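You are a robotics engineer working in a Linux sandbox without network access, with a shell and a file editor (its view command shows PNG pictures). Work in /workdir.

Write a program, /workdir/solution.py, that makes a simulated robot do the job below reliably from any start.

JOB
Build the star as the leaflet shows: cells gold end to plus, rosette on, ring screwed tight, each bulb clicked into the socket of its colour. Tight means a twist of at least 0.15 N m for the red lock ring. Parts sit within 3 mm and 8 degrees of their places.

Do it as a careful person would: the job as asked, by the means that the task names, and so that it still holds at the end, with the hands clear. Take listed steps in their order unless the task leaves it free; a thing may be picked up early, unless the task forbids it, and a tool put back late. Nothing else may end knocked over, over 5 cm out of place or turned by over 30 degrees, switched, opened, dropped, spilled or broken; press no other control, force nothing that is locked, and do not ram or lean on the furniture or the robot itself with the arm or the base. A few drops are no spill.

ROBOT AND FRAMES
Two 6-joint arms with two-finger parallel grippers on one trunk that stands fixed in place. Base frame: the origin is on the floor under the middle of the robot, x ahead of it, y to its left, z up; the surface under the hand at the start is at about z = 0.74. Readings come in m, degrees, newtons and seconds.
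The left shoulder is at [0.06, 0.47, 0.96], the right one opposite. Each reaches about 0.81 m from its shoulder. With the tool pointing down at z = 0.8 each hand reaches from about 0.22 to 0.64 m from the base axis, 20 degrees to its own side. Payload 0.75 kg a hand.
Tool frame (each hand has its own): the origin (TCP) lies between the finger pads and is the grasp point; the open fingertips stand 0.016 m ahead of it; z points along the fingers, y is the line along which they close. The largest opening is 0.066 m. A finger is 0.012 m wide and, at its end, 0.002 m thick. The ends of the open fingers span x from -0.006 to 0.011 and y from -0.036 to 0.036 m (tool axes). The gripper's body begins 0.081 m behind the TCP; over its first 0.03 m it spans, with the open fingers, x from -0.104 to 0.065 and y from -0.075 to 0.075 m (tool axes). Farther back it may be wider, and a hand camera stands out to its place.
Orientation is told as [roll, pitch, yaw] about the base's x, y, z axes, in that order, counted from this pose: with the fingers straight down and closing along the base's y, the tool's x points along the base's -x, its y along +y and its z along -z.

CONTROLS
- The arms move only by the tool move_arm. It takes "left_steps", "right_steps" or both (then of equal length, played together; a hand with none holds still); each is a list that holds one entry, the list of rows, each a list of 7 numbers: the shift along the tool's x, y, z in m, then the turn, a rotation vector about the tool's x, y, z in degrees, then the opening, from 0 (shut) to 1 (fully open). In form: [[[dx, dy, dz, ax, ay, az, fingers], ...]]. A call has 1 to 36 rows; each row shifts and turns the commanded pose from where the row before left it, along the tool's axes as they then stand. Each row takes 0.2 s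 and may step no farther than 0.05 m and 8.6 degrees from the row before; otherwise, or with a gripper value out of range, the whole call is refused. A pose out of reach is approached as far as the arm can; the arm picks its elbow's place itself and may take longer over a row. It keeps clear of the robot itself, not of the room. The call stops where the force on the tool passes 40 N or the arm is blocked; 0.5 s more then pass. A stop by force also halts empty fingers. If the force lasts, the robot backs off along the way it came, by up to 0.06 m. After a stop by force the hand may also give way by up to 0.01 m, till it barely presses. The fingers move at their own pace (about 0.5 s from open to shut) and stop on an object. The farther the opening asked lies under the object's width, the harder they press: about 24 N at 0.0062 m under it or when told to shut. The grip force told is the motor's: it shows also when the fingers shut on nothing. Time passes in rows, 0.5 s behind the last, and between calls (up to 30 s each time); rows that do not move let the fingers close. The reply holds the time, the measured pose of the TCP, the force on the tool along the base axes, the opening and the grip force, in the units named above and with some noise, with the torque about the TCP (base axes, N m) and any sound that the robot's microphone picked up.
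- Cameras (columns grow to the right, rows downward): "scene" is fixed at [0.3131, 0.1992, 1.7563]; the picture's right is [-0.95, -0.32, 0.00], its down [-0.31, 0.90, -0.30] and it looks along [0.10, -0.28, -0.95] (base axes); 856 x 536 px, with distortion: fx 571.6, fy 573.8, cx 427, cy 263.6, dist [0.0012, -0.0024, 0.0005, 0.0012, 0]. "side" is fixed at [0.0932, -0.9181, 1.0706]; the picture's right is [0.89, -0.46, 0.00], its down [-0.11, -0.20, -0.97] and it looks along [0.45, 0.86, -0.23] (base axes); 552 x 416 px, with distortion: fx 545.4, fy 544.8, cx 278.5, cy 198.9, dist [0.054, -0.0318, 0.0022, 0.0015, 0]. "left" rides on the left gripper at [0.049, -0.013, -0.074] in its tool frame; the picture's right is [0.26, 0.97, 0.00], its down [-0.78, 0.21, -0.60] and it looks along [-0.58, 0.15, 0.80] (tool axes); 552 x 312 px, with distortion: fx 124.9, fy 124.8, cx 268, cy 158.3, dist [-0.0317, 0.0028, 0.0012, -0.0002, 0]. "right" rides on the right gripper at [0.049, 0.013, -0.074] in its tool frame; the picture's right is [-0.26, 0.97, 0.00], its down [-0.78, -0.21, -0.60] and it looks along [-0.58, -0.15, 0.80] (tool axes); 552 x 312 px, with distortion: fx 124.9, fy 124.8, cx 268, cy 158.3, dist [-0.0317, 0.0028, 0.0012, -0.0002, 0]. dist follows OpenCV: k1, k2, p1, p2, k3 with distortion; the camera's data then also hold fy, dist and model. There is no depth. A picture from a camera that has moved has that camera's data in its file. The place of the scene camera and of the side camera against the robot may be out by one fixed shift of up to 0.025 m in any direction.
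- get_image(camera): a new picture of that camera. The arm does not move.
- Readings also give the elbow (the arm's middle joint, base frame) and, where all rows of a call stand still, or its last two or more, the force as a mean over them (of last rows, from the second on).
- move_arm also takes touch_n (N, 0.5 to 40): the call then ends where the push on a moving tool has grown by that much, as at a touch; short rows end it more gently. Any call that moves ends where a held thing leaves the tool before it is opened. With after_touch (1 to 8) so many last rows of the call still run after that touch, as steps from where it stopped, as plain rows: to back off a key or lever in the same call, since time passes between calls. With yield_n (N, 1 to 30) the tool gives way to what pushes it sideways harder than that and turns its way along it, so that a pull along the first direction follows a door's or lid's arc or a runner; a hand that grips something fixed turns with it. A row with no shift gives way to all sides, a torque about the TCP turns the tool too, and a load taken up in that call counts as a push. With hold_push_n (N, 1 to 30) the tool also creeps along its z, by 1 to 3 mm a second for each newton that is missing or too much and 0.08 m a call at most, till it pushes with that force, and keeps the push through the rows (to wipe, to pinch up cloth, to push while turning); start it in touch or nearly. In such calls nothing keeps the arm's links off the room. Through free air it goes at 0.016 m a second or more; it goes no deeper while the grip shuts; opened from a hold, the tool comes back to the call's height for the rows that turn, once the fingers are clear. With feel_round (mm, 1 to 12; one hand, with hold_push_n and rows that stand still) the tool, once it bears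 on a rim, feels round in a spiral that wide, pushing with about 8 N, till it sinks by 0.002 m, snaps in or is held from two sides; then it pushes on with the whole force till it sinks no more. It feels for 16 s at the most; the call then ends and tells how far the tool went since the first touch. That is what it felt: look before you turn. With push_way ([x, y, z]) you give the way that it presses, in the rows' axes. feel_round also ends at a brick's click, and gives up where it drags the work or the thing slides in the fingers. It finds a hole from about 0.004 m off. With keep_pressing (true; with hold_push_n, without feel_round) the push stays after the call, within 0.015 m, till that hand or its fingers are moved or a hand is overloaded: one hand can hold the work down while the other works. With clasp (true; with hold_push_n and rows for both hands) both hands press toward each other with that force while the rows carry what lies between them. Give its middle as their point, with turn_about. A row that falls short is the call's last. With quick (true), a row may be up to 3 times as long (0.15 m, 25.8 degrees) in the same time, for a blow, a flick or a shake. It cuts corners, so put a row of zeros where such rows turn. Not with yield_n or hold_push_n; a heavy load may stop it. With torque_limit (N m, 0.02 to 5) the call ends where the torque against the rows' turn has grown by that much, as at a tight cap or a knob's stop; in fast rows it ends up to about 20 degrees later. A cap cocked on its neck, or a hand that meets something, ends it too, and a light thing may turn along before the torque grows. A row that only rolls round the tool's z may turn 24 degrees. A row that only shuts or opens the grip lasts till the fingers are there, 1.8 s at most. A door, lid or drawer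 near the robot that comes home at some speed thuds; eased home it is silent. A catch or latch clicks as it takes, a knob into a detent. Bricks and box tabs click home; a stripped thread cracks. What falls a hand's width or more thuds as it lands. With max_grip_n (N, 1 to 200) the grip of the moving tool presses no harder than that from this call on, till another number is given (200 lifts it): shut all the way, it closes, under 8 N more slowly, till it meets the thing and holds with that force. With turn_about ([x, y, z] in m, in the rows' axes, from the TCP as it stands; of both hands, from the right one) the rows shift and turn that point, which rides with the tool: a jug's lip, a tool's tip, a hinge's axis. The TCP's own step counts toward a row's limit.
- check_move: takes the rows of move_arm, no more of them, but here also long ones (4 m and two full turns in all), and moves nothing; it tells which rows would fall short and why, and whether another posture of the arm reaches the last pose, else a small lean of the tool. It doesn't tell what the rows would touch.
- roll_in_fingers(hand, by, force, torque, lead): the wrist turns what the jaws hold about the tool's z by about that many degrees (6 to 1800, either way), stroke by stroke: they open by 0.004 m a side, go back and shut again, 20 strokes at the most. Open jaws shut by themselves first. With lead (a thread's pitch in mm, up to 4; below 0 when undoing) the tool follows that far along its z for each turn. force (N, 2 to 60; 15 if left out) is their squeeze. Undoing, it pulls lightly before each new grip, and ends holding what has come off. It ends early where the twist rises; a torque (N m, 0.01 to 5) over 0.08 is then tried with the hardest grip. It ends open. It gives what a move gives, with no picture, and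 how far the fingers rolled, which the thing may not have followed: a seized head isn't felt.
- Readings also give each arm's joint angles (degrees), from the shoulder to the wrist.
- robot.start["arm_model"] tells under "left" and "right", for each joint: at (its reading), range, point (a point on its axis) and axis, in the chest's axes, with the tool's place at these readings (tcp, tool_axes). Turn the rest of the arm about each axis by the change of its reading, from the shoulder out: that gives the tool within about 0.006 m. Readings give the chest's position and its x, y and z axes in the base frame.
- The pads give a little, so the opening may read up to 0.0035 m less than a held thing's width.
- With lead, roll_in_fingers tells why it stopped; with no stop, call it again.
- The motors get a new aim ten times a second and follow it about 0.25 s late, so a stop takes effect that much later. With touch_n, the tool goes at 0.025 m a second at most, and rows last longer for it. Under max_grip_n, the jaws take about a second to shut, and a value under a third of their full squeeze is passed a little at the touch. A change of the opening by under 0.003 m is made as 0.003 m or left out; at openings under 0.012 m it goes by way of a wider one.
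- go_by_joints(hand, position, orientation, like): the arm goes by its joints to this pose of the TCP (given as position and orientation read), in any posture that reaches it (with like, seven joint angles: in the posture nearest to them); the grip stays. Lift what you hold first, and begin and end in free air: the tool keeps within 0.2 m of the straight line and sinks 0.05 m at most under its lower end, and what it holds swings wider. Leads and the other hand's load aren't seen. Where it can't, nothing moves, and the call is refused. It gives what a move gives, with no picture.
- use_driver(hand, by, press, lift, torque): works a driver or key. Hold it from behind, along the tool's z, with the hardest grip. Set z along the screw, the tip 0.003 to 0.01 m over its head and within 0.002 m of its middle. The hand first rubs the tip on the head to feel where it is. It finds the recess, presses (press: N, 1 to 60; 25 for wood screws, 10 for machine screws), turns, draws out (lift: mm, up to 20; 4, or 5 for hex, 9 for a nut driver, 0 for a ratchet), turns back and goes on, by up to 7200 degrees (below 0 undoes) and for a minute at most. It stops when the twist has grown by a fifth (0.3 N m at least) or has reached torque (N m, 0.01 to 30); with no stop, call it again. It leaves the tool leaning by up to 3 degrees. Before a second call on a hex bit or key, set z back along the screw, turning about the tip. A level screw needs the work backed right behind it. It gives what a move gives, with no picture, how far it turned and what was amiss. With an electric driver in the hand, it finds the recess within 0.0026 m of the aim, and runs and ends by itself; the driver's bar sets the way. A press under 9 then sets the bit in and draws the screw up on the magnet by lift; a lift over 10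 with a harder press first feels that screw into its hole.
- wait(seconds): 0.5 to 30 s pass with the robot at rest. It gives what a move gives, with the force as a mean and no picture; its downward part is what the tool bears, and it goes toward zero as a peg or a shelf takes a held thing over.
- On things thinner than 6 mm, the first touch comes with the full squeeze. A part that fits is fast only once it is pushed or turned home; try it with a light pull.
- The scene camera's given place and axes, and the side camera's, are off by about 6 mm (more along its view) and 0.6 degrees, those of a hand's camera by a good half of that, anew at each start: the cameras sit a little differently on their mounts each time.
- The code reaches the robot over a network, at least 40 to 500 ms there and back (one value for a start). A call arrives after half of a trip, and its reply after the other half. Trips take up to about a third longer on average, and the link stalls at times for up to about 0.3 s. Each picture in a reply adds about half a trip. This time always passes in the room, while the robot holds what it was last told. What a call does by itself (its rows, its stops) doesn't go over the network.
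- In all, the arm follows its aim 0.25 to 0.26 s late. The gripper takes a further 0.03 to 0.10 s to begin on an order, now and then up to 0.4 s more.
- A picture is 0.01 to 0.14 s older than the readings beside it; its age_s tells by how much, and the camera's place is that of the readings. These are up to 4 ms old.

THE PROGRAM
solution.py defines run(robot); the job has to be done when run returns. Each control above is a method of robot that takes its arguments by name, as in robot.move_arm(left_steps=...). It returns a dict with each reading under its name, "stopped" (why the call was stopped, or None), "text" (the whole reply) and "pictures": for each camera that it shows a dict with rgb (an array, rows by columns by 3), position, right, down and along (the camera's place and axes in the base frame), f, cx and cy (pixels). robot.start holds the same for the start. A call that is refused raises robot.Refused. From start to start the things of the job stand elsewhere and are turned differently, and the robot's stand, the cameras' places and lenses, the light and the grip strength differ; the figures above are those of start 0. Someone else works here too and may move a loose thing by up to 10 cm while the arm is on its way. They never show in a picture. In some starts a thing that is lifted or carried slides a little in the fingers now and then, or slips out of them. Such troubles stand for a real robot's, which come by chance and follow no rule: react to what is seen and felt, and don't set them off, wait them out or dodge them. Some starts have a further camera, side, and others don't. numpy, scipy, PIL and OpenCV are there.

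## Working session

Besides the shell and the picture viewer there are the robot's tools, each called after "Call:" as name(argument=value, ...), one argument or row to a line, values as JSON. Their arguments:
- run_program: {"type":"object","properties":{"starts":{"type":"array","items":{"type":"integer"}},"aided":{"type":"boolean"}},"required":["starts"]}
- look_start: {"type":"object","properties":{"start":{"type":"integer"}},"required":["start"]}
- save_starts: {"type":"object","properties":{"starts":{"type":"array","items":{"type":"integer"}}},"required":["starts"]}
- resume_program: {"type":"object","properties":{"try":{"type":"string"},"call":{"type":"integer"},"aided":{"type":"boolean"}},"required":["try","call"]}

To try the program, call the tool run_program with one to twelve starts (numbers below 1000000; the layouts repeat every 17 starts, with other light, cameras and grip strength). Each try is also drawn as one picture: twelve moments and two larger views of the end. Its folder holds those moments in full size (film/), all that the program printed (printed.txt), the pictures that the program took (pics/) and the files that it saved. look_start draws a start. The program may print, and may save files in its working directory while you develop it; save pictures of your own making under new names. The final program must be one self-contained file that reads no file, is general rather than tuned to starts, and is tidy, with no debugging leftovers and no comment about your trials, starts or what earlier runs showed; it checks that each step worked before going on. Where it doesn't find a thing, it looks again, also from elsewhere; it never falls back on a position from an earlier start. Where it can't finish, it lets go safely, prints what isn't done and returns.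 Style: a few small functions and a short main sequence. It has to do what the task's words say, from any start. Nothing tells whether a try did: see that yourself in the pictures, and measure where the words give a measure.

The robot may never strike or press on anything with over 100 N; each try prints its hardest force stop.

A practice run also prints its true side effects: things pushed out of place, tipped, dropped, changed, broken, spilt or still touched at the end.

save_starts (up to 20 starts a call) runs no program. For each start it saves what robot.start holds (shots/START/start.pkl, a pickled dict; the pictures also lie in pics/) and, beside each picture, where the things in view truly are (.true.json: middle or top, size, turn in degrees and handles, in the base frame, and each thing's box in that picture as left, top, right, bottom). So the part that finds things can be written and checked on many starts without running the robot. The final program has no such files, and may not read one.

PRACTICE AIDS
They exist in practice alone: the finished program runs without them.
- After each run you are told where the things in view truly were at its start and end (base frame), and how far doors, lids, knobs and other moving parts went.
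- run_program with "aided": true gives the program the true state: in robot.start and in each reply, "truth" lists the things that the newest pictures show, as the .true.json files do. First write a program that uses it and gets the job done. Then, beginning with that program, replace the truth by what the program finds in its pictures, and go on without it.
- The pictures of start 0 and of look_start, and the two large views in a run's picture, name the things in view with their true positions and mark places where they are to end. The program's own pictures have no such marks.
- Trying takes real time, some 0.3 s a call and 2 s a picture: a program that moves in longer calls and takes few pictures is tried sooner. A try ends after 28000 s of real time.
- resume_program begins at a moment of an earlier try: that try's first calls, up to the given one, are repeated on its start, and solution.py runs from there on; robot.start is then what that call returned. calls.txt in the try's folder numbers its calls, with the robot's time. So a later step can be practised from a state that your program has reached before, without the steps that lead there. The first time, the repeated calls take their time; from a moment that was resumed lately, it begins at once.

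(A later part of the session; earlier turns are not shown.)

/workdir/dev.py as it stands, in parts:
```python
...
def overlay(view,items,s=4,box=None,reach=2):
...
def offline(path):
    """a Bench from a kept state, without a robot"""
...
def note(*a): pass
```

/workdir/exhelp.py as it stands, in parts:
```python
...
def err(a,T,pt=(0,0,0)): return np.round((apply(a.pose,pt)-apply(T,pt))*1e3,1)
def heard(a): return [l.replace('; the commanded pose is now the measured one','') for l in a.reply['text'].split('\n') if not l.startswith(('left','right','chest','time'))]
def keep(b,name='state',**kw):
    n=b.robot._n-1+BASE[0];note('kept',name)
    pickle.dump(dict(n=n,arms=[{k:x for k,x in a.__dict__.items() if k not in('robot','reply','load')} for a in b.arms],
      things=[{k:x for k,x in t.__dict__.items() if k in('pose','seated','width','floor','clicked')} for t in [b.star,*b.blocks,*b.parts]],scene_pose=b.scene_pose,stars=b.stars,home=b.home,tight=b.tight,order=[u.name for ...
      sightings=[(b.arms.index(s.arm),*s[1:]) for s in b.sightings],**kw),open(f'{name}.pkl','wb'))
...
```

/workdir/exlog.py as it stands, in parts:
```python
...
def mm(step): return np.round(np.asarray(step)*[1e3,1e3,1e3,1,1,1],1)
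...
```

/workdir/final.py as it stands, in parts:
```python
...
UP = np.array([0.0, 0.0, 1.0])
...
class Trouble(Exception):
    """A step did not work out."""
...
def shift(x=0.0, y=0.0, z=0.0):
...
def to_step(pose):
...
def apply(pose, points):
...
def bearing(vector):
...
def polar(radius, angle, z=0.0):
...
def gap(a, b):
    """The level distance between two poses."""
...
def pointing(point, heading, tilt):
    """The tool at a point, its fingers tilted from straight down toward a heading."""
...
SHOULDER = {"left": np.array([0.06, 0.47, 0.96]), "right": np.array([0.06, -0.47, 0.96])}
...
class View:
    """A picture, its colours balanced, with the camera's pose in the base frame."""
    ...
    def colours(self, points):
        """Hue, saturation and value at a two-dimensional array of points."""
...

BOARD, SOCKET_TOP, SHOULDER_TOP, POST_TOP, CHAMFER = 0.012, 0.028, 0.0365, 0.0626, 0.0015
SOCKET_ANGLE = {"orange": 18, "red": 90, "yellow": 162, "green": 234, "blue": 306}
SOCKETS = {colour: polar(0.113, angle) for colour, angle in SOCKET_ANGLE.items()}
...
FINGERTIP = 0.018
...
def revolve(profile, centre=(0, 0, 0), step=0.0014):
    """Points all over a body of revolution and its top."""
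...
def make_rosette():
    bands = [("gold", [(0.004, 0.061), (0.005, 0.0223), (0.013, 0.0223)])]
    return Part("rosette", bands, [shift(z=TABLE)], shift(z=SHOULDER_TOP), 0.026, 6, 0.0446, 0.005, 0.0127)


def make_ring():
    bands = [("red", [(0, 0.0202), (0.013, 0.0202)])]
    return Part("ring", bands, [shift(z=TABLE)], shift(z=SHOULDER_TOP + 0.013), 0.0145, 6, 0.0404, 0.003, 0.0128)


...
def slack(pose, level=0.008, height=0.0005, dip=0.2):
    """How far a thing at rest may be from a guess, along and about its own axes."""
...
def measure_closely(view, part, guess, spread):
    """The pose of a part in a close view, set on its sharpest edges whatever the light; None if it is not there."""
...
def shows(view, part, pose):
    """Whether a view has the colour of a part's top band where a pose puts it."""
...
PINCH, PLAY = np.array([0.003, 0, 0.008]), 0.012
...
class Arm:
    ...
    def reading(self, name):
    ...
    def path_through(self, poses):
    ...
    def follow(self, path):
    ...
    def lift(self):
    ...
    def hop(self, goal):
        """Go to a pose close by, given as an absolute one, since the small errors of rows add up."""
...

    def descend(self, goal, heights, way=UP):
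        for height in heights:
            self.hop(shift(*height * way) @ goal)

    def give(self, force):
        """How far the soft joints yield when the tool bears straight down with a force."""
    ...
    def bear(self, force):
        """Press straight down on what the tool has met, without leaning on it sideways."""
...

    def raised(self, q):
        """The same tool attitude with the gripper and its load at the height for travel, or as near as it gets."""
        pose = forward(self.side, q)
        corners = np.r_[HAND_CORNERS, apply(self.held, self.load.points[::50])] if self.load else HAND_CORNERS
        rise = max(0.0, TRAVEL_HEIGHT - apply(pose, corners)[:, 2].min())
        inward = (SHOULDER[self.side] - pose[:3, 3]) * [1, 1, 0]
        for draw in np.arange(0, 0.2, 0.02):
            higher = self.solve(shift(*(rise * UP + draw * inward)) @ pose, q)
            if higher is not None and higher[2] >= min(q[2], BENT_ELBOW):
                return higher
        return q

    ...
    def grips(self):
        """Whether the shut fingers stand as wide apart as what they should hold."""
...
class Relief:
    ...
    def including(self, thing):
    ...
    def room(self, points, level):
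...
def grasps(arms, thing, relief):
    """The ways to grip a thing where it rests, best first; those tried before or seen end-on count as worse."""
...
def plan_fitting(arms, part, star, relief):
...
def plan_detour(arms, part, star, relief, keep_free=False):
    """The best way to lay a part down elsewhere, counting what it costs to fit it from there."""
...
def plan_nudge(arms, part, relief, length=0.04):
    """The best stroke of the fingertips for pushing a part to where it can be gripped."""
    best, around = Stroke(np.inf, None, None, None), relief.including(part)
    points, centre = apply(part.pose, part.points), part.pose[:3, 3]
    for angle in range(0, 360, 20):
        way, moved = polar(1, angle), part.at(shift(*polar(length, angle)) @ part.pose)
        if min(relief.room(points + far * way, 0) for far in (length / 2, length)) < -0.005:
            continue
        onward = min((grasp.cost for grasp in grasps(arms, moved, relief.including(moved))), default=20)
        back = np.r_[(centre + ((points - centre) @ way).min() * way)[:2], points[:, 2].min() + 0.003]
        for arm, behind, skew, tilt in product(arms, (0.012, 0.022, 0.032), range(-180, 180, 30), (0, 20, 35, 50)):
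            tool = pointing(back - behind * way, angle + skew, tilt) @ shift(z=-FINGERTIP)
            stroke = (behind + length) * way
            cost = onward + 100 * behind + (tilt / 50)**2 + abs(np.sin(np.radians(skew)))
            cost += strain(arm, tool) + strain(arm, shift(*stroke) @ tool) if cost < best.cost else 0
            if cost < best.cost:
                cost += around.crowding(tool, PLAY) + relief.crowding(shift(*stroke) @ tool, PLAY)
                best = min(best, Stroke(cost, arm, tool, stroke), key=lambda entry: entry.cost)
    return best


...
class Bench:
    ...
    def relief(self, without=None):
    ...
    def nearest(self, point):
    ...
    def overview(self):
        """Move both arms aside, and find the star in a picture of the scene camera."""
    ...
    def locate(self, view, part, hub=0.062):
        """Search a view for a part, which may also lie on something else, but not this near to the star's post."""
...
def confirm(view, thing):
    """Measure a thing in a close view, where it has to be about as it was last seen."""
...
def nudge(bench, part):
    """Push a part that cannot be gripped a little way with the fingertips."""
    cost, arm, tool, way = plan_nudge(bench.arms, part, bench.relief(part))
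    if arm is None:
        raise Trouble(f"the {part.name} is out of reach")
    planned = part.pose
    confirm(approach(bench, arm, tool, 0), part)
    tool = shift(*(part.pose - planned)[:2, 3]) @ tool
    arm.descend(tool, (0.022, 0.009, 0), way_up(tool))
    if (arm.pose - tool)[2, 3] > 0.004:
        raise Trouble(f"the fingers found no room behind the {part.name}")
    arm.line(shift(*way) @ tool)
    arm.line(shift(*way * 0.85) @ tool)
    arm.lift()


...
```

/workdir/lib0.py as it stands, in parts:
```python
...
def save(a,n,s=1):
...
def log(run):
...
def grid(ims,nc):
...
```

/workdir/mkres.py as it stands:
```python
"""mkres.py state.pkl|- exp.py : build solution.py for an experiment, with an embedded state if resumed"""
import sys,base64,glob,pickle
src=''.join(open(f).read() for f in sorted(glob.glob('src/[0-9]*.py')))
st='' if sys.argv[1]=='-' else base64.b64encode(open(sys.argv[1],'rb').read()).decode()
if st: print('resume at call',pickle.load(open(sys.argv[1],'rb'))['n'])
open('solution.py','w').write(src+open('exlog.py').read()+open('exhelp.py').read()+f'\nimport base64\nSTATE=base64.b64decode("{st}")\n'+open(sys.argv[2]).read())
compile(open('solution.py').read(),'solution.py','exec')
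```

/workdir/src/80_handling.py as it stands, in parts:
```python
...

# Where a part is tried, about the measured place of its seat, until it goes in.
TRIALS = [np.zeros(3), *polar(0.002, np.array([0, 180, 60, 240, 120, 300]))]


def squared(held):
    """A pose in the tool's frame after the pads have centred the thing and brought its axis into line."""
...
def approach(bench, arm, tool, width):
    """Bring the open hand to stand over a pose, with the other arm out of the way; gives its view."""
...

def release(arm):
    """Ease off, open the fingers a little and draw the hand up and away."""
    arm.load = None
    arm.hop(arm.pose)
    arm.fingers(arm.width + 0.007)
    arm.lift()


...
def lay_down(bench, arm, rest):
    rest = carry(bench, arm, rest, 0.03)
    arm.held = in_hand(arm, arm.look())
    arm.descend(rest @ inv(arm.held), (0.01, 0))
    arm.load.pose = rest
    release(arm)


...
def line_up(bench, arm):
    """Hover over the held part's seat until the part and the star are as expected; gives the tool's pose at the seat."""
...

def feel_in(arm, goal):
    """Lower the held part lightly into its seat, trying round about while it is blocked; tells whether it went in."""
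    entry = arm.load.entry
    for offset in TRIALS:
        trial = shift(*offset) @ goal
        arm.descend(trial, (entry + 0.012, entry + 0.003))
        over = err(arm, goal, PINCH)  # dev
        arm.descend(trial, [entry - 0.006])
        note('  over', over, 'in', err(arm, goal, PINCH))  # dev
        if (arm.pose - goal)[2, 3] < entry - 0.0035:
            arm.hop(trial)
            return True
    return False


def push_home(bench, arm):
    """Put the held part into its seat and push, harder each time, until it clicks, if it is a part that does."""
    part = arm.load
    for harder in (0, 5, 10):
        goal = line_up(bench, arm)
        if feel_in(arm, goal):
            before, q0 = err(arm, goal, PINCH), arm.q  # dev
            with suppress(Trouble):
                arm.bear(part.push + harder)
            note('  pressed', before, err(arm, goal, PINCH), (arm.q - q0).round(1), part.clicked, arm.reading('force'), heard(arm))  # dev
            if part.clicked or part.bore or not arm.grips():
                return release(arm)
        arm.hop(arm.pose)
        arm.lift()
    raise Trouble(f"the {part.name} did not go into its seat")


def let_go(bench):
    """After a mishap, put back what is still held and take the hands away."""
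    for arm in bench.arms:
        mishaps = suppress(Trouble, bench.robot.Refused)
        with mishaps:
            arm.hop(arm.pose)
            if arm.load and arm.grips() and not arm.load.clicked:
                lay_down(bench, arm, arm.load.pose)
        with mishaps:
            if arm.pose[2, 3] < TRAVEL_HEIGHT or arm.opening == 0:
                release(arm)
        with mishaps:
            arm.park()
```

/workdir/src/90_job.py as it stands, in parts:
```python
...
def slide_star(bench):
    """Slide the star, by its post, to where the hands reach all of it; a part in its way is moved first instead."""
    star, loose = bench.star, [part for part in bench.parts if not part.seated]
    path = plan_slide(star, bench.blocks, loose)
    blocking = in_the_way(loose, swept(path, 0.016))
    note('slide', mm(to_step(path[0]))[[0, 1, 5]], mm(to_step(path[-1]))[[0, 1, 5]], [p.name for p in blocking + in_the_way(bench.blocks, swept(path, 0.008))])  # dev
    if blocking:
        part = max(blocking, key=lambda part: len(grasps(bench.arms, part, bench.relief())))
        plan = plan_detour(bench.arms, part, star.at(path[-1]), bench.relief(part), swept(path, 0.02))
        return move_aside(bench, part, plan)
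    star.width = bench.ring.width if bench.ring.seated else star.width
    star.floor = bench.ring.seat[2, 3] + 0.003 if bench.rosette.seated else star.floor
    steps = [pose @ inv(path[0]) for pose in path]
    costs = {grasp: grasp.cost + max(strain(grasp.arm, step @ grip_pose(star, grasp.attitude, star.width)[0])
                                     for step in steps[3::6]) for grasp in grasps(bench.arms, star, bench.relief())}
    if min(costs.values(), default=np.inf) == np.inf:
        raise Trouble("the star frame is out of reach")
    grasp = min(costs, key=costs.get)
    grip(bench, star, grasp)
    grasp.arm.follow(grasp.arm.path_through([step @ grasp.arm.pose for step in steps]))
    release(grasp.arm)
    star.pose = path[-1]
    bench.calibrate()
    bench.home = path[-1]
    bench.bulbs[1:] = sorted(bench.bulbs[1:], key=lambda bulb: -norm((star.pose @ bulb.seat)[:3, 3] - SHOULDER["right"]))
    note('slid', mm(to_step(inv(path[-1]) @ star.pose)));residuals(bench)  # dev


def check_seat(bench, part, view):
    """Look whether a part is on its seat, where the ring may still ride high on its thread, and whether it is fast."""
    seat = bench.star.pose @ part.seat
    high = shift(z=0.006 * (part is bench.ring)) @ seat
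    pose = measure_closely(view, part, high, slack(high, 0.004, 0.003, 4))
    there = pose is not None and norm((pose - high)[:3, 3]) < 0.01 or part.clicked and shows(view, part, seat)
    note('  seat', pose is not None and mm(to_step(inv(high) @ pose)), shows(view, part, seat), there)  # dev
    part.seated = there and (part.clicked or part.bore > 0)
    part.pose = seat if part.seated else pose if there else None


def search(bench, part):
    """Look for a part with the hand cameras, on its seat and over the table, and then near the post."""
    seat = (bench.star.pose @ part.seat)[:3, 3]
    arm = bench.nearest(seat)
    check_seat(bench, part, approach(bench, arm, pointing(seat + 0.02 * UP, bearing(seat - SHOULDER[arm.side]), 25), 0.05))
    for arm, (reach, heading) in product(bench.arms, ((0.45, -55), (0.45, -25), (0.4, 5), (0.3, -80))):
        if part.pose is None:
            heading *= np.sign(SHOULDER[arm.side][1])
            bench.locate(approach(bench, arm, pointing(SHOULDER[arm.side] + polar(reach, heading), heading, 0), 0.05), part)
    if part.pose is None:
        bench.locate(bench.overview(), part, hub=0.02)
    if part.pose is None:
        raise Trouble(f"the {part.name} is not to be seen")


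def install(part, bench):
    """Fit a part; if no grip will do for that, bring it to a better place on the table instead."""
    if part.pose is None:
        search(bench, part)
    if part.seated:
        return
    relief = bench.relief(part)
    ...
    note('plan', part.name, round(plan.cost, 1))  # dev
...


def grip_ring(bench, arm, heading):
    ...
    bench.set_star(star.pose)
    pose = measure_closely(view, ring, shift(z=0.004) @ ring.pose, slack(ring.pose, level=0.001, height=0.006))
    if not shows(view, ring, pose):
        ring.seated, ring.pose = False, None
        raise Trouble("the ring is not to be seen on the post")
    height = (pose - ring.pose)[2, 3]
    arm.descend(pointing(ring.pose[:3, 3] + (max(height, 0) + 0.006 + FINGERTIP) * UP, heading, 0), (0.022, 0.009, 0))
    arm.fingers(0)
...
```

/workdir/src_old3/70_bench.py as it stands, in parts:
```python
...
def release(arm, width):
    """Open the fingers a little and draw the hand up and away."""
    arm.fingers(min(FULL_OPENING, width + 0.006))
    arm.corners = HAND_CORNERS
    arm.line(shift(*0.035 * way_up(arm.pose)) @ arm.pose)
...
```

Call:
resume_program(
  try="037_start11",
  call=181,
  aided=true,
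)

```text
start 11: the program crashed; ended at 659 s after 143 calls; force stops 0; side effects: star ring is still touched; picture: runs/038_start11/film.png
truly, at the start (base frame, m): star frame middle [0.577, 0.005, 0.771], turned -89.0 degrees; gold rosette middle [0.681, 0.298, 0.746], turned 36.0 degrees; green bulb middle [0.647, -0.479, 0.751], turned -46.0 degrees; white bulb middle [0.314, -0.362, 0.751], turned 12.0 degrees; red bulb middle [0.604, -0.178, 0.751], turned 33.0 degrees; orange bulb middle [0.536, -0.215, 0.777], turned -91.0 degrees; blue bulb middle [0.391, -0.19, 0.751], turned -63.0 degrees; yellow bulb middle [0.304, -0.122, 0.751], turned -34.0 degrees; penlight cell middle [0.39, -0.044, 0.747], turned 122.0 degrees; penlight cell middle [0.464, 0.316, 0.747], turned 81.0 degrees; red lock ring middle [0.46, 0.406, 0.746], turned 42.0 degrees; bulb holder middle [0.504, -0.284, 0.749], turned -91.0 degrees; cell rest middle [0.473, 0.239, 0.744], turned -65.0 degrees
truly, at the end (base frame, m): star frame middle [0.411, 0.04, 0.771], turned -77.0 degrees; gold rosette middle [0.397, 0.037, 0.783], turned 76.0 degrees; green bulb middle [0.647, -0.479, 0.751], turned -46.0 degrees; white bulb middle [0.314, -0.362, 0.751], turned 12.0 degrees; red bulb middle [0.378, -0.281, 0.751], turned 165.0 degrees; orange bulb middle [0.536, -0.215, 0.777], turned -91.0 degrees; blue bulb middle [0.391, -0.19, 0.751], turned -63.0 degrees; yellow bulb middle [0.499, -0.478, 0.751], turned 109.0 degrees; penlight cell middle [0.358, 0.028, 0.765], turned -77.0 degrees; penlight cell middle [0.436, 0.046, 0.766], turned -78.0 degrees; red lock ring middle [0.397, 0.037, 0.839], turned 135.0 degrees; cell rest middle [0.473, 0.239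, 0.744], turned -65.0 degrees; bulb holder middle [0.504, -0.284, 0.749], turned -91.0 degrees
Traceback (most recent call last):
  File "solution.py", line 1664, in run
    trial(b,arm,name,polar(.002,90*k+45*(k>3)),('ik','wrist')[(k+k//4)%2])
    ~~~~~^^^^^^^^^^^^^^^^^^^^^^^^^^^^^^^^^^^^^^^^^^^^^^^^^^^^^^^^^^^^^^^^^
  File "solution.py", line 1652, in trial
    goal=line_up(b,arm);t=shift(*off)@goal
  File "solution.py", line 1329, in line_up
    seat = inv(planned) @ carry(bench, arm, planned @ part.seat, part.entry + 0.025)
                          ~~~~~^^^^^^^^^^^^^^^^^^^^^^^^^^^^^^^^^^^^^^^^^^^^^^^^^^^^^
  File "solution.py", line 1292, in carry
    raise Trouble(f"the hand has no room to put the {arm.load.name}")
<run_path>.Trouble: the hand has no room to put the ring
```

```bash
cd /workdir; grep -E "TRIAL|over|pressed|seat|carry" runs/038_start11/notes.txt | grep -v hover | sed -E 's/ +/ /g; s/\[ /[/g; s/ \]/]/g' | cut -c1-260
```

```text
[192] carry 0.2 [403.6 16.2 775.]
[200] TRIAL rosette ik [2. 0.] peck [3.3 -1.2 25.5] true [3.3 -2.9 38.] tilt 3 star [0.424, 0.018] -77.0 | spiral [0.9 0.2 19.4] true [-0.7 0.1 32.] tilt 6 star [0.425, 0.017] -77.0 [11.2, -14.7, -5.1]
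[202] carry 0.2 [403.6 16.4 775.6]
[210] TRIAL rosette wrist [0. 2.] peck [0.7 2. 22.6] true [0.3 1.1 34.] tilt 1 star [0.424, 0.018] -77.0 | spiral [-0.5 4.9 13.1] true [0.3 1.1 25.] tilt 1 star [0.423, 0.021] -77.0 [-4.3, 4.6, 0.6]
[212] carry 0.3 [403.3 16.7 775.7]
[220] TRIAL rosette ik [-2. 0.] peck [0.2 1.1 22.] true [-1.7 0.1 34.] tilt 1 star [0.423, 0.022] -77.0 | spiral [-0.2 3.6 14.8] true [0.3 0.1 27.] tilt 2 star [0.421, 0.025] -77.0 [18.5, -16.6, -5.4]
[222] carry 0.3 [401.3 19.5 775.9]
[230] TRIAL rosette wrist [-0. -2.] peck [0.3 -1.1 23.1] true [-0.7 -0.9 36.] tilt 7 star [0.421, 0.025] -77.0 | spiral [-0.1 1.1 14.8] true [-0.7 0.1 27.] tilt 9 star [0.421, 0.026] -77.0 [-1.2, -1.1, 1.1]
[232] carry 0.3 [399.7 22.8 776.3]
[240] TRIAL rosette wrist [1.4 1.4] peck [2.3 0.1 25.1] true [1.3 -0.9 37.] tilt 4 star [0.42, 0.027] -77.0 | spiral [-0.8 3.9 15.2] true [-0.7 0.1 27.] tilt 4 star [0.419, 0.03] -77.0 [-7.0, 4.6, 1.2]
[242] carry 0.3 [398.7 24.7 775.9]
[250] TRIAL rosette ik [-1.4 1.4] peck [0.5 1.2 23.9] true [-1.7 0.3 36.] tilt 2 star [0.418, 0.03] -76.0 | spiral [-0.4 3.3 17.1] true [-0.7 0.3 30.] tilt 2 star [0.417, 0.033] -76.0 [18.5, -15.3, -5.5]
[252] carry 0.4 [396.7 27.9 776.]
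[260] TRIAL rosette wrist [-1.4 -1.4] peck [-1.2 -0.5 21.] true [-0.7 -0.7 33.] tilt 0 star [0.416, 0.034] -76.0 | spiral [-3.5 1.4 10.7] true [-0.7 0.1 23.] tilt 1 star [0.414, 0.035] -77.0 [1.4, 2.0, 0.8]
[262] carry 0.4 [394.6 32.7 775.4]
[270] TRIAL rosette ik [1.4 -1.4] peck [1.7 -2.2 24.9] true [0.3 -3.9 38.] tilt 6 star [0.413, 0.035] -77.0 | spiral [1. -0.2 18.1] true [0.3 -0.9 30.] tilt 13 star [0.413, 0.035] -77.0 [10.8, -9.0, -6.0]
[272] carry 0.4 [391.9 32.7 776.]
[277] over [-0.3 -0.6 28.3] in [0.3 -0.3 19.1]
[279] pressed [-0.2 -0.3 0.9] [0.1 -0.7 -0.3] [-0.1 0.1 0.2 0.2 -0.3 0.] False [-3.8, 9.4, 9.6] []
[283] seat [0. -0.1 -0.1 0.7 0.3 -0.] True True
[294] carry 0.0 [392.1 33.8 788.5]
[302] TRIAL ring ik [2. 0.] peck [2.5 -0.4 12.6] true [2.3 -0.9 38.] tilt 3 star [0.413, 0.035] -77.0 | spiral [2.3 0.1 9.3] true [-0.6 -0.2 34.] tilt 0 star [0.415, 0.035] -78.0 [17.2, -20.3, -2.1]
[304] carry 0.0 [391.6 33.5 788.5]
[312] TRIAL ring wrist [0. 2.] peck [1.1 0.9 11.6] true [-0.6 -0.2 36.] tilt 2 star [0.413, 0.038] -78.0 | spiral [0.6 0.8 9.1] true [0.4 -0.2 34.] tilt 0 star [0.412, 0.038] -78.0 [11.4, -14.6, 10.5]
[314] carry 0.0 [390.8 35.6 788.2]
[322] TRIAL ring ik [-2. 0.] peck [-0.6 0.4 10.7] true [0.4 -0.2 35.] tilt 0 star [0.411, 0.039] -78.0 | spiral [-0.9 0.6 9.9] true [0.3 0.1 35.] tilt 0 star [0.411, 0.04] -77.0 [12.7, -14.4, -1.6]
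[324] carry inf [390.8 37.2 788.4]
```

```bash
cd /workdir; grep -B4 -A8 TROUBLE runs/037_start10/notes.txt | sed -E 's/ +/ /g' | cut -c1-150; grep -m1 -B4 -A8 TROUBLE runs/037_start11/notes.txt | sed -E 's/ +/ /g' | cut -c1-150; python3 - <<'EOF'
from dev import *
import re
for run in('037_start10','037_start11'):
  n=int([re.match(r'\[(\d+)\]',l)[1] for l in open(f'runs/{run}/notes.txt') if 'TROUBLE' in l][0])
  L=log(run)
  for v in L['views']:
    if v.get('call') and n-8<=v['call']<=n+12 and v.get('truth'):
        print(v['call'],v['h'],v['by'],[(t['name'][:6],t['centre'],t['yaw'],t.get('tilt')) for t in v['truth'] if t['name'] in('penlight cell',)])
EOF
python3 nv.py 037_start12 205 330 "ring|stroke|twist|TROUBLE|seat|=====" | cut -c1-130 | head -50
```

```text
[135] plan second cell inf
[135] detour 5.3
[135] grip second cell left (180, 0, 0) 0.014 2.1
[138] close second cell 0.0 0.31 [-0.4 6.5 -4.3 5.7 0. -0. ]
[138] TROUBLE the second cell is not where it was
[144] kept k7
[144] k 7 t 340.7
[145] ===== fit the second cell
[145] plan second cell 4.6
[145] grip second cell left (0, -30, 0) 0.014 3.1
[148] close second cell 0.5 0.76 [ 2.6 -3.4 0.4 -3.9 -0. 0. ]
[151] down [-0.1 -0.1 -0.6] [-22. 60. 56. 26. 43. 128.] [4.6, -2.6, 3.4]
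[154] close second cell 0.56 0.91 [ 0.1 0.1 1.3 0.9 -1. 0. ]
[69] ===== slide the star into reach
[69] slide [556.3 7.1 -88.5] [405. 10. -71.7] ['second cell']
[69] grip second cell left (180, 15, 0) 0.014 2.6
[72] close second cell 0.0 0.35 [ 0.3 -2.2 12.5 -10.4 -0. -0. ]
[72] TROUBLE the second cell is not where it was
[78] kept k5
[78] k 5 t 192.2
[79] ===== slide the star into reach
[79] slide [556.3 7.1 -88.5] [405. 10. -71.7] ['second cell']
[79] grip second cell left (180, 0, 0) 0.014 2.1
[82] close second cell 0.54 0.81 [ 2. -0.6 -0.1 -0.5 -0.6 0. ]
[85] down [-1.5 2. -2.6] [-49. 60. 50. 0. 71. 14.] [-7.3, 8.0, 3.8]
[88] close second cell 0.33 0.81 [ 0.2 -0.6 0.2 -1.3 -1.6 -0. ]
133 right install [('penlig', [0.36, 0.011, 0.765], 82.0, 15), ('penlig', [0.614, 0.29, 0.747], -56.0, 0)]
135 scene overview [('penlig', [0.36, 0.011, 0.765], 82.0, 15), ('penlig', [0.614, 0.29, 0.747], -56.0, 0)]
138 left approach [('penlig', [0.36, 0.011, 0.765], 82.0, 15), ('penlig', [0.676, 0.287, 0.747], -167.0, 17)]
145 scene overview [('penlig', [0.36, 0.011, 0.765], 82.0, 15), ('penlig', [0.692, 0.283, 0.747], -167.0, 47)]
148 left approach [('penlig', [0.36, 0.011, 0.765], 82.0, 15), ('penlig', [0.692, 0.283, 0.747], -167.0, 47)]
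69 scene overview [('penlig', [0.39, -0.044, 0.747], 122.0, 0), ('penlig', [0.464, 0.316, 0.747], 81.0, 140)]
72 left approach [('penlig', [0.433, 0.024, 0.747], 116.0, 106), ('penlig', [0.464, 0.316, 0.747], 81.0, 140)]
79 scene overview [('penlig', [0.439, 0.038, 0.747], 116.0, 75), ('penlig', [0.464, 0.316, 0.747], 81.0, 140)]
82 left approach [('penlig', [0.439, 0.038, 0.747], 116.0, 75), ('penlig', [0.464, 0.316, 0.747], 81.0, 140)]
[206] close ring 0.69 0.92 [0.1 -0.1 0.1 -0.2 -0.6 -0.]
[231] close ring 0.72 0.95 [-0. 0. 0.2 0.2 0.2 0.]
[256] close ring 0.66 0.98 [-0.4 -0.2 -0.1 -1.8 4.6 0.]
[265] close ring 0.69 1.0 [-0.2 0.6 4. -0.2 1.2 0.]
[265] seat [-0.2 0.6 4. -0.2 1.2 0.] True True
[267] ===== tighten the ring
[270] close ring 0.75 1.0 [-0.4 0. 5.1 -0. 0. 0.]
[274] ring 9.1 [0.2 -0.3 30.8] 27.8
[276] stroke [0.2 -0.2 28.3] 135.0 0.04 []
[283] close ring 0.75 0.94 [0.2 0.3 3.8 -0. 0. -0.]
[287] ring 7.8 [0.3 0.4 30.4] 28.0
[289] stroke [0.2 0.6 27.8] 135.0 0.03 []
[296] close ring 0.7 0.91 [0. 0.1 0.7 -0. 0. 0.]
[300] ring 4.7 [0.5 0.3 28.5] 28.0
[302] stroke [0.6 0.1 25.8] 135.0 0.03 []
[309] close ring 0.86 0.94 [0.1 0.2 -1.6 -0. 0. -0.]
[313] ring 2.4 [-0.4 -0.1 23.9] 27.9
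[315] stroke [0.5 -0.5 21.2] 135.0 0.01 []
[322] close ring 0.88 0.97 [-0.4 0. -4. 0. 0. -0.]
[326] ring -0.0 [0.5 -0. 22.9] 27.4
[328] stroke [1.2 -0.2 22.6] -116.0 -0.3 ['the torque grew by the amount asked']
```

```bash
cd /workdir; cp -r src src_old6; python3 - <<'EOF'
import re
def sub(f,a,b):
    s=open(f'src/{f}.py').read();assert s.count(a)==1,(f,a,s.count(a));open(f'src/{f}.py','w').write(s.replace(a,b))
sub('30_shapes','''BOARD, SOCKET_TOP, SHOULDER_TOP, POST_TOP, CHAMFER = 0.012, 0.028, 0.0365, 0.0626, 0.0015
''','''# Heights on the star; the ring is put on where the thread starts and is screwed down to the rosette's hub.
BOARD, SOCKET_TOP, SHOULDER_TOP, HUB_TOP, THREAD_START, POST_TOP = 0.012, 0.028, 0.0365, 0.0495, 0.0585, 0.0626
CHAMFER = 0.0015
''')
sub('30_shapes','shift(z=SHOULDER_TOP), 0.026, 6','shift(z=SHOULDER_TOP), 0.025, 6')
sub('30_shapes','shift(z=SHOULDER_TOP + 0.013), 0.0145, 6','shift(z=THREAD_START), 0.0058, 6')
sub('50_arm','''    def raised(self, q):''','''    def rub(self):
        """Feel for a hole in a spiral, bearing lightly on what the tool has met."""
        offsets = [*polar(np.linspace(0.0005, 0.003, 30), 36 * np.arange(30)), np.zeros(3)]
        self.follow([q + self.give(3) for q in self.path_through([shift(*offset) @ self.pose for offset in offsets])])

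    def raised(self, q):''')
s=open('src/80_handling.py').read()
a=s.index('def feel_in');b=s.index('def let_go')
s=s[:a]+'''def feel_in(arm, goal):
    """Lower the held part lightly into its seat, feeling about for it if it is blocked; tells whether it went in."""
    def height():
        return (arm.pose - goal)[2, 3]

    entry = arm.load.entry
    arm.descend(goal, (entry + 0.012, entry + 0.003, entry - 0.006))
    note('  in', err(arm, goal, PINCH))  # dev
    if height() > entry - 0.0035:
        arm.rub()
        note('  rubbed', err(arm, goal, PINCH))  # dev
        goal = shift(z=-height()) @ arm.pose
    if height() > entry - 0.0035:
        return False
    arm.hop(goal)
    return height() < 0.009


def push_home(bench, arm):
    """Put the held part into its seat and push, harder each time, until it clicks, if it is a part that does."""
    part = arm.load
    for _ in range(3):
        goal = line_up(bench, arm)
        for harder in (0, 5, 10) if feel_in(arm, goal) else ():
            before = err(arm, goal, PINCH)  # dev
            with suppress(Trouble):
                arm.bear(part.push + harder)
            note('  pressed', before, err(arm, goal, PINCH), part.clicked, arm.reading('force'), heard(arm))  # dev
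            arm.ease()
            if part.clicked or part.bore or not arm.grips():
                return release(arm)
        arm.ease()
        arm.lift()
    raise Trouble(f"the {part.name} did not go into its seat")


def pat(bench, arm, part):
    """Press with both fingertips, from two sides, on a rosette or ring that hangs askew on the post."""
    top = (bench.star.pose @ part.seat)[:3, 3] + part.profile[-1, 0] * UP
    for skew in (45, -45):
        tool = pointing(top, bearing(top - SHOULDER[arm.side]) + skew, 0) @ shift(-PINCH[0], 0, -FINGERTIP)
        approach(bench, arm, shift(z=0.02) @ tool, 0.021)
        arm.descend(tool, (0.035, 0.025, 0.015, 0.005, -0.003))
        note('  pat', err(arm, tool))  # dev
        arm.ease()
        arm.lift()


'''+s[b:]
s=s.replace('''# Where a part is tried, about the measured place of its seat, until it goes in.
TRIALS = [np.zeros(3), *polar(0.002, np.array([0, 180, 60, 240, 120, 300]))]


''','')
s=s.replace('''    """Ease off, open the fingers a little and draw the hand up and away."""
    arm.load = None
    arm.hop(arm.pose)
''','''    """Open the fingers a little and draw the hand up and away."""
    arm.load = None
''')
s=s.replace('''    arm.load.pose = rest
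    release(arm)''','''    arm.load.pose = rest
    arm.ease()
    release(arm)''')
s=s.replace('''            arm.hop(arm.pose)
            if arm.load and''','''            arm.ease()
            if arm.load and''')
open('src/80_handling.py','w').write(s)
sub('50_arm','''    def descend(self''','''    def ease(self):
        """Stop pressing on anything."""
        self.hop(self.pose)

    def descend(self''')
sub('90_job','star.floor = bench.ring.seat[2, 3] + 0.003 if','star.floor = HUB_TOP + 0.003 if')
sub('90_job','''for step in steps]))
    release(grasp.arm)''','''for step in steps]))
    grasp.arm.ease()
    release(grasp.arm)''')
s=open('src/90_job.py').read()
a=s.index('def check_seat');b=s.index('def install')
s=s[:a]+'''def check_seat(bench, part, view):
    """Look whether a part is on its seat, and note whether it is fast there."""
    seat = bench.star.pose @ part.seat
    pose = measure_closely(view, part, seat, slack(seat, 0.004, 0.003, 4))
    there = pose is not None and norm((pose - seat)[:3, 3]) < 0.01 or part.clicked and shows(view, part, seat)
    note('  seat', pose is not None and mm(to_step(inv(seat) @ pose)), shows(view, part, seat), there)  # dev
    part.seated = there and (part.clicked or part.bore > 0)
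    part.pose = seat if part.seated else pose if there else None


def search(bench, part):
    """Look for a part with the hand cameras, on its seat and over the table, and then near the post."""
    seat = bench.star.pose @ part.seat
    arm = bench.nearest(seat[:3, 3])
    lookout = pointing(seat[:3, 3] + 0.03 * UP, bearing(seat[:3, 3] - SHOULDER[arm.side]), 15)
    view = approach(bench, arm, lookout, 0.05)
    check_seat(bench, part, view)
    if part.pose is None and part.bore and shows(view, part, seat):
        pat(bench, arm, part)
        check_seat(bench, part, approach(bench, arm, lookout, 0.05))
    for arm, (reach, heading) in product(bench.arms, ((0.45, -55), (0.45, -25), (0.4, 5), (0.3, -80))):
        if part.pose is None:
            heading *= np.sign(SHOULDER[arm.side][1])
            lookout = pointing(SHOULDER[arm.side] + polar(reach, heading), heading, 0)
            bench.locate(approach(bench, arm, lookout, 0.05), part)
    if part.pose is None:
        bench.locate(bench.overview(), part, hub=0.02)
    if part.pose is None:
        raise Trouble(f"the {part.name} is not to be seen")


'''+s[b:]
s=s.replace('''    if part.pose is None:
        search(bench, part)
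    if part.seated:''','''    if part.pose is None or gap(part.pose, bench.star.pose @ part.seat) < 0.02:
        search(bench, part)
    if part.seated:''')
s=s.replace('''    pose = measure_closely(view, ring, shift(z=0.004) @ ring.pose, slack(ring.pose, level=0.001, height=0.006))
''','''    home = star.pose @ shift(z=HUB_TOP)
    pose = measure_closely(view, ring, shift(z=0.004) @ home, slack(home, level=0.001, height=0.006))
''')
s=s.replace('''    height = (pose - ring.pose)[2, 3]
    arm.descend(pointing(ring.pose[:3, 3] +''','''    height = (pose - home)[2, 3]
    arm.descend(pointing(home[:3, 3] +''')
s=s.replace('''        release(arm)
        if bench.tight:
            return
''','''        arm.ease()
        release(arm)
        if bench.tight:
            bench.ring.seat = shift(z=HUB_TOP)
            return
''')
open('src/90_job.py','w').write(s)
EOF
sed -i "s/if k in('pose','seated','width','floor','clicked')/if k in('pose','seated','width','floor','clicked','seat')/" exhelp.py
python3 build.py | grep -v "unused local"; grep -n "release(\|hop(arm.pose)" src/*.py
```

```text
unused globals set()
unread attrs set()
unused methods set()
1580 lines; longest 126 ; over 120: 11
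src/80_handling.py:74:def release(arm):
src/80_handling.py:99:    release(arm)
src/80_handling.py:169:                return release(arm)
src/80_handling.py:197:                release(arm)
src/90_job.py:47:    release(grasp.arm)
src/90_job.py:149:        release(arm)
```

```bash
cd /workdir; cat > e23.py <<'EOF'
exec(open('/dev/null').read())
EOF
(cat exrun.py; cat <<'EOF'
class Enough(Exception): pass
def HOOK(b,k):
    if b.ring.seated: raise Enough
_r2=run
def run(robot):
    with suppress(Enough): _r2(robot)
EOF
) > e23.py; python3 mkres.py runs/037_start11/k10.pkl e23.py
```

```text
resume at call 215
```

Call:
resume_program(
  try="037_start11",
  call=215,
  aided=true,
)

```text
start 11: the program ran to its end; ended at 534 s after 49 calls; force stops 0; side effects: none; picture: runs/039_start11/film.png
truly, at the start (base frame, m): star frame middle [0.577, 0.005, 0.771], turned -89.0 degrees; gold rosette middle [0.681, 0.298, 0.746], turned 36.0 degrees; green bulb middle [0.647, -0.479, 0.751], turned -46.0 degrees; white bulb middle [0.314, -0.362, 0.751], turned 12.0 degrees; red bulb middle [0.604, -0.178, 0.751], turned 33.0 degrees; orange bulb middle [0.536, -0.215, 0.777], turned -91.0 degrees; blue bulb middle [0.391, -0.19, 0.751], turned -63.0 degrees; yellow bulb middle [0.304, -0.122, 0.751], turned -34.0 degrees; penlight cell middle [0.39, -0.044, 0.747], turned 122.0 degrees; penlight cell middle [0.464, 0.316, 0.747], turned 81.0 degrees; red lock ring middle [0.46, 0.406, 0.746], turned 42.0 degrees; bulb holder middle [0.504, -0.284, 0.749], turned -91.0 degrees; cell rest middle [0.473, 0.239, 0.744], turned -65.0 degrees
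truly, at the end (base frame, m): star frame middle [0.423, 0.019, 0.771], turned -77.0 degrees; gold rosette middle [0.41, 0.016, 0.783], turned -47.0 degrees; green bulb middle [0.647, -0.479, 0.751], turned -46.0 degrees; white bulb middle [0.314, -0.362, 0.751], turned 12.0 degrees; red bulb middle [0.378, -0.281, 0.751], turned 165.0 degrees; orange bulb middle [0.536, -0.215, 0.777], turned -91.0 degrees; blue bulb middle [0.391, -0.19, 0.751], turned -63.0 degrees; yellow bulb middle [0.499, -0.478, 0.751], turned 109.0 degrees; penlight cell middle [0.371, 0.006, 0.765], turned -77.0 degrees; penlight cell middle [0.448, 0.024, 0.766], turned -78.0 degrees; red lock ring middle [0.41, 0.015, 0.805], turned -136.0 degrees; cell rest middle [0.473, 0.239, 0.744], turned -65.0 degrees; bulb holder middle [0.504, -0.284, 0.749], turned -91.0 degrees
```

```bash
cd /workdir; python3 nv.py 039_start11 0 999 | cut -c1-140; python3 - <<'EOF'
from dev import *
L=log('039_start11')
for v in L['views']:
    if v.get('call') and v.get('truth'):
        print(v['call'],v['h'],v['by'],[(t['name'][:6],t['centre'],t.get('tilt')) for t in v['truth'] if t['name'] in('gold rosette',)])
b=offline('runs/036_start9/k13.pkl')
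import time;t0=time.time()
p=[p for p in b.bulbs if not p.seated][0];print(p.name,p.pose[:3,3],p.pose[:3,2])
print(plan_fitting(b.arms,p,b.star,b.relief(p)).cost,plan_detour(b.arms,p,b.star,b.relief(p)).cost,time.time()-t0)
s=plan_nudge(b.arms,p,b.relief(p));print(s.cost,s.arm and s.arm.side,s.tool,s.way,time.time()-t0)
EOF
```

```text
[215] k 10 t 458.3
[216] ===== fit the rosette
[219] close rosette 0.19 0.35 [1.3 0.1 1.5 0.7 -1. -0.]
[219] seat False True False
[227] pat [4.4 3.1 7.4]
[237] pat [0.3 -0.1 -1.9]
[242] close rosette 0.76 0.87 [-0.7 -0.8 -0.3 -0.7 0. -0.]
[242] seat [-0.7 -0.8 -0.3 -0.7 0. -0.] True True
[242] k 11 t 496.4
[244] ===== fit the ring
[244] plan ring 1.0
[244] grip ring left (0, 0, 0) 0.0404 1.0
[247] close ring 0.75 0.89 [-2. -2.1 -0.2 0.2 -0.3 0.]
[250] down [0.7 0.1 0.] [-9. 30. 109. 0. 40. -9.] [3.3, -0.2, 4.6]
[253] close ring 0.75 0.95 [0.6 0.2 0.5 -0.8 -1.2 -0.]
[253] carry 0.0 [402.4 17.5 797.8]
[255] close ring 0.59 0.88 [0.5 0. -0.3 1.4 -1.9 -0.]
[255] hover [0.8 0.1 -0.7 -0.1 0.2 0.]
[258] in [0.7 -0.5 0.6]
[260] pressed [0.6 -0.4 1.] [0.7 -0.4 0.5] False [4.6, -4.8, 13.1] []
[264] close ring 0.83 0.97 [0.1 -0.5 0.8 -3.2 1.6 0.]
[264] seat [0.1 -0.5 0.8 -3.2 1.6 0.] True True
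[264] k 12 t 533.4
216 scene overview [('gold r', [0.411, 0.014, 0.803], 25)]
219 left approach [('gold r', [0.411, 0.014, 0.803], 25)]
222 left approach [('gold r', [0.411, 0.014, 0.803], 25)]
232 left approach [('gold r', [0.409, 0.016, 0.783], 0)]
242 left approach [('gold r', [0.409, 0.016, 0.783], 0)]
244 scene overview [('gold r', [0.409, 0.016, 0.783], 0)]
247 left approach [('gold r', [0.409, 0.016, 0.783], 0)]
253 left pick [('gold r', [0.409, 0.016, 0.783], 0)]
255 left line_up [('gold r', [0.409, 0.016, 0.783], 0)]
264 left install [('gold r', [0.41, 0.016, 0.783], 0)]
yellow bulb [ 0.29 -0.08  0.75] [-0.38 -0.92 -0.08]
inf inf 0.5452806949615479
5.732478248655951 right [[ 0.81 -0.5  -0.3   0.32]
 [-0.47 -0.87  0.17 -0.12]
 [-0.34  0.   -0.94  0.76]
 [ 0.    0.    0.    1.  ]] [-0.04  0.06  0.  ] 3.5664000511169434
```

```bash
cd /workdir; python3 mkres.py runs/036_start9/k13.pkl exrun.py
```

```text
resume at call 475
```

Call:
resume_program(
  try="036_start9",
  call=475,
  aided=true,
)

```text
start 9: the program ran to its end; ended at 1239 s after 111 calls; force stops 0; side effects: none; picture: runs/040_start9/film.png
truly, at the start (base frame, m): star frame middle [0.617, 0.117, 0.771], turned 90.0 degrees; gold rosette middle [0.664, 0.376, 0.746], turned 51.0 degrees; green bulb middle [0.608, -0.358, 0.751], turned 117.0 degrees; white bulb middle [0.355, 0.0, 0.751], turned 19.0 degrees; red bulb middle [0.353, -0.247, 0.751], turned -16.0 degrees; orange bulb middle [0.631, -0.101, 0.751], turned 19.0 degrees; blue bulb middle [0.429, -0.085, 0.751], turned -171.0 degrees; yellow bulb middle [0.293, -0.079, 0.751], turned 163.0 degrees; penlight cell middle [0.363, 0.19, 0.747], turned -39.0 degrees; penlight cell middle [0.415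, 0.268, 0.747], turned -76.0 degrees; red lock ring middle [0.625, 0.54, 0.746], turned -59.0 degrees; cell rest middle [0.47, 0.34, 0.744], turned -90.0 degrees; bulb holder middle [0.51, -0.2, 0.749], turned -90.0 degrees
truly, at the end (base frame, m): star frame middle [0.358, 0.044, 0.771], turned 85.0 degrees; gold rosette middle [0.372, 0.043, 0.783], turned 88.0 degrees; green bulb middle [0.457, -0.031, 0.787], turned -77.0 degrees; white bulb middle [0.372, 0.043, 0.822], turned 94.0 degrees; red bulb middle [0.261, 0.053, 0.787], turned -36.0 degrees; orange bulb middle [0.347, 0.152, 0.787], turned -103.0 degrees; blue bulb middle [0.468, 0.1, 0.787], turned -48.0 degrees; yellow bulb middle [0.29, -0.077, 0.751], turned 151.0 degrees; penlight cell middle [0.412, 0.039, 0.765], turned 84.0 degrees; penlight cell middle [0.332, 0.046, 0.765], turned 85.0 degrees; red lock ring middle [0.372, 0.043, 0.796], turned -7.0 degrees; cell rest middle [0.47, 0.34, 0.744], turned -90.0 degrees
While trying to fit the yellow bulb: the yellow bulb is not where it was.
While trying to fit the yellow bulb: the yellow bulb is not where it was.
While trying to fit the yellow bulb: the yellow bulb is not where it was.
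While trying to fit the yellow bulb: the yellow bulb is not where it was.
While trying to fit the yellow bulb: the yellow bulb is not where it was.
While trying to fit the yellow bulb: the yellow bulb is not where it was.
While trying to fit the yellow bulb: the yellow bulb is not where it was.
While trying to fit the yellow bulb: the yellow bulb is not where it was.
While trying to fit the yellow bulb: the yellow bulb is not where it was.
While trying to fit the yellow bulb: the yellow bulb is not where it was.
While trying to fit the yellow bulb: the yellow bulb is not where it was.
While trying to fit the yellow bulb: the yellow bulb is not where it was.
Not done: fit the yellow bulb.
```

```bash
cd /workdir; python3 nv.py 040_start9 0 520 | cut -c1-140; python3 - <<'EOF'
from dev import *
L=log('040_start9');b=offline('runs/036_start9/k13.pkl');p=[p for p in b.bulbs if not p.seated][0]
vs=[v for v in L['views'] if v['h']!='scene'][:2];sc=[v for v in L['views'] if v['h']=='scene'][0]
ims=[]
for v in vs:
    ims.append(overlay(view(v),[(p.shape,p.pose)],5,(140,110)))
    V=view(v);c,pr=p.bands[-1];h=V.colours(apply(p.pose,revolve(pr)[None,::5]))[0];print(np.percentile(h,[10,30,50,70,90],axis=0).T)
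ims.append(overlay(View(sc['pic'],sc['pose'],220),[(p.shape,p.pose)],5,(140,110)))
save(grid(ims,3),'h1')
EOF
```

```text
[475] k 13 t 922.3
[477] ===== fit the yellow bulb
[477] plan yellow bulb inf
[477] detour inf
[477] nudge yellow bulb 5.7 [-0.04 0.06 0.]
[480] close yellow bulb 0.23 0.5 [0.3 1.4 -0.7 2. 0.8 0.]
[480] TROUBLE the yellow bulb is not where it was
[485] k 14 t 955.6
[486] ===== fit the yellow bulb
[486] plan yellow bulb inf
[486] detour inf
[486] nudge yellow bulb 5.7 [-0.04 0.06 0.]
[489] close yellow bulb 0.24 0.5 [-1.1 3.4 -2.7 0.6 0.9 -0.]
[489] TROUBLE the yellow bulb is not where it was
[494] k 15 t 980.8
[495] ===== fit the yellow bulb
[495] plan yellow bulb inf
[495] detour inf
[495] nudge yellow bulb 5.7 [-0.04 0.06 0.]
[498] close yellow bulb 0.16 0.44 [-2.3 2.5 2.4 10.1 -1.2 0.3]
[498] TROUBLE the yellow bulb is not where it was
[503] k 16 t 1006.6
[504] ===== fit the yellow bulb
[504] plan yellow bulb inf
[504] detour inf
[504] nudge yellow bulb 5.7 [-0.04 0.06 0.]
[507] close yellow bulb 0.23 0.39 [-1.7 0.5 1.2 5.6 0.3 0.2]
[507] TROUBLE the yellow bulb is not where it was
[512] k 17 t 1031.6
[513] ===== fit the yellow bulb
[513] plan yellow bulb inf
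[513] detour inf
[513] nudge yellow bulb 5.7 [-0.04 0.06 0.]
[516] close yellow bulb 0.18 0.48 [0.4 1.6 -1.4 2.7 2.2 0.]
[516] TROUBLE the yellow bulb is not where it was
[[14.15 22.18 39.53 46.96 48.52]
 [ 0.12  0.17  0.53  0.7   0.79]
 [ 0.15  0.17  0.21  0.48  0.87]]
[[14.56 25.77 43.38 48.04 48.67]
 [ 0.13  0.21  0.63  0.74  0.82]
 [ 0.16  0.17  0.33  0.59  0.89]]
```

View /workdir/v/h1.png

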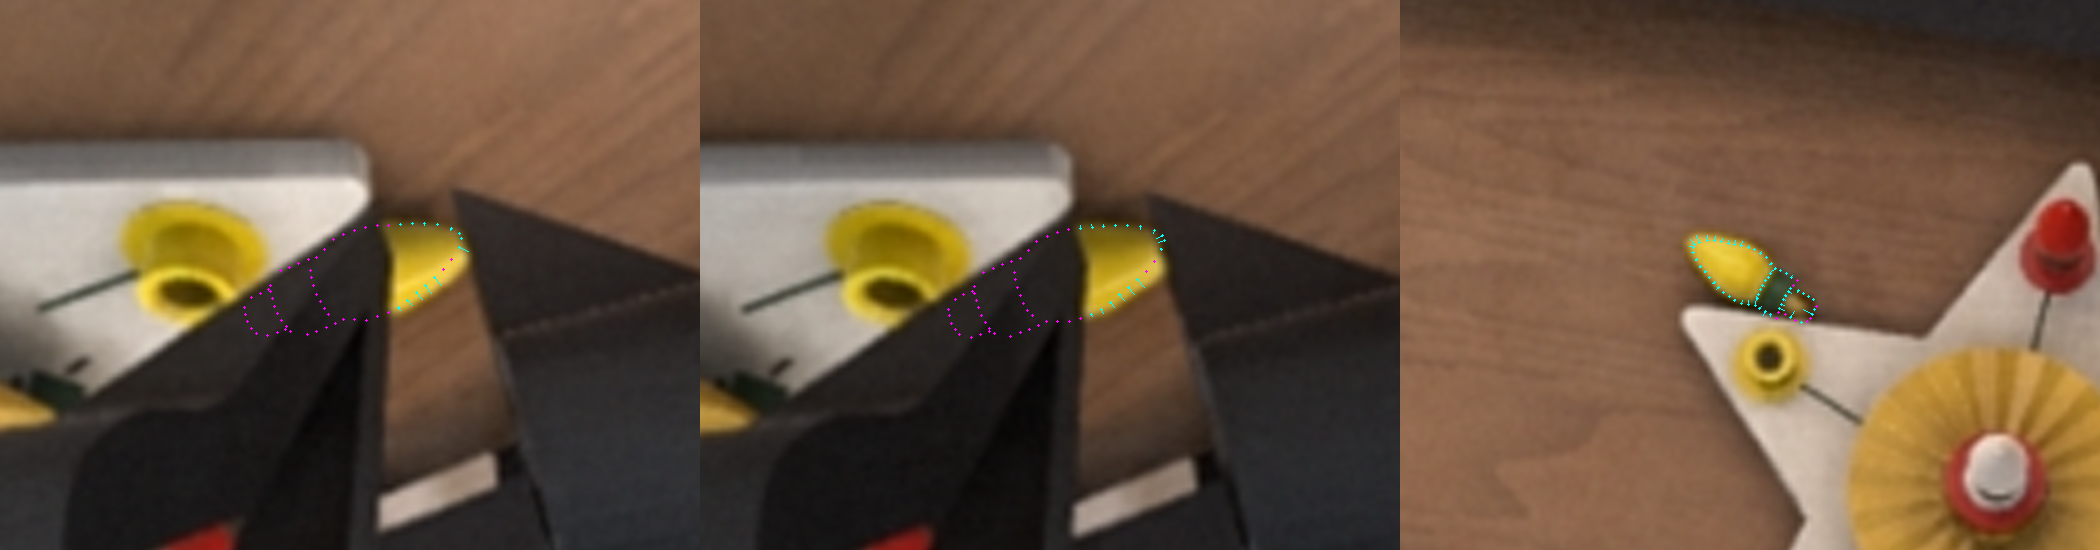

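```bash
cd /workdir; python3 - <<'EOF'
def sub(f,a,b):
    s=open(f'src/{f}.py').read();assert s.count(a)==1,(f,a,s.count(a));open(f'src/{f}.py','w').write(s.replace(a,b))
sub('80_handling','''    cost, arm, tool, way = plan_nudge(bench.arms, part, bench.relief(part))
    note('nudge', part.name, round(cost, 1), way)  # dev
''','''    _, arm, tool, way = plan_nudge(bench.arms, part, bench.relief(part))
    note('nudge', part.name, round(_, 1), way)  # dev
''')
sub('80_handling','''    planned = part.pose
    confirm(approach(bench, arm, tool, 0), part)
    tool = shift(*(part.pose - planned)[:2, 3]) @ tool
''','''    approach(bench, arm, tool, 0)
''')
sub('60_planning','''        onward = min((grasp.cost for grasp in grasps(arms, moved, relief.including(moved))), default=20)
''','''        onward = min((grasp.cost for grasp in grasps(arms, moved, relief.including(moved))), default=20)
        onward += 2 * sum(relief.room(points + far * way, 2) < -0.005 for far in (length / 2, length, 2 * length))
''')
EOF
python3 - <<'EOF'
from dev import *
b=offline('runs/036_start9/k13.pkl')
p=[p for p in b.bulbs if not p.seated][0];print(p.name,p.pose[:3,3],p.pose[:3,2])
s=plan_nudge(b.arms,p,b.relief(p));print(s.cost,s.arm and s.arm.side,s.tool,s.way*1e3)
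EOF
python3 mkres.py runs/036_start9/k13.pkl exrun.py
```

```text
yellow bulb [ 0.29 -0.08  0.75] [-0.38 -0.92 -0.08]
7.732478248655951 right [[ 0.81 -0.5  -0.3   0.32]
 [-0.47 -0.87  0.17 -0.12]
 [-0.34  0.   -0.94  0.76]
 [ 0.    0.    0.    1.  ]] [-36.    62.35   0.  ]
resume at call 475
```

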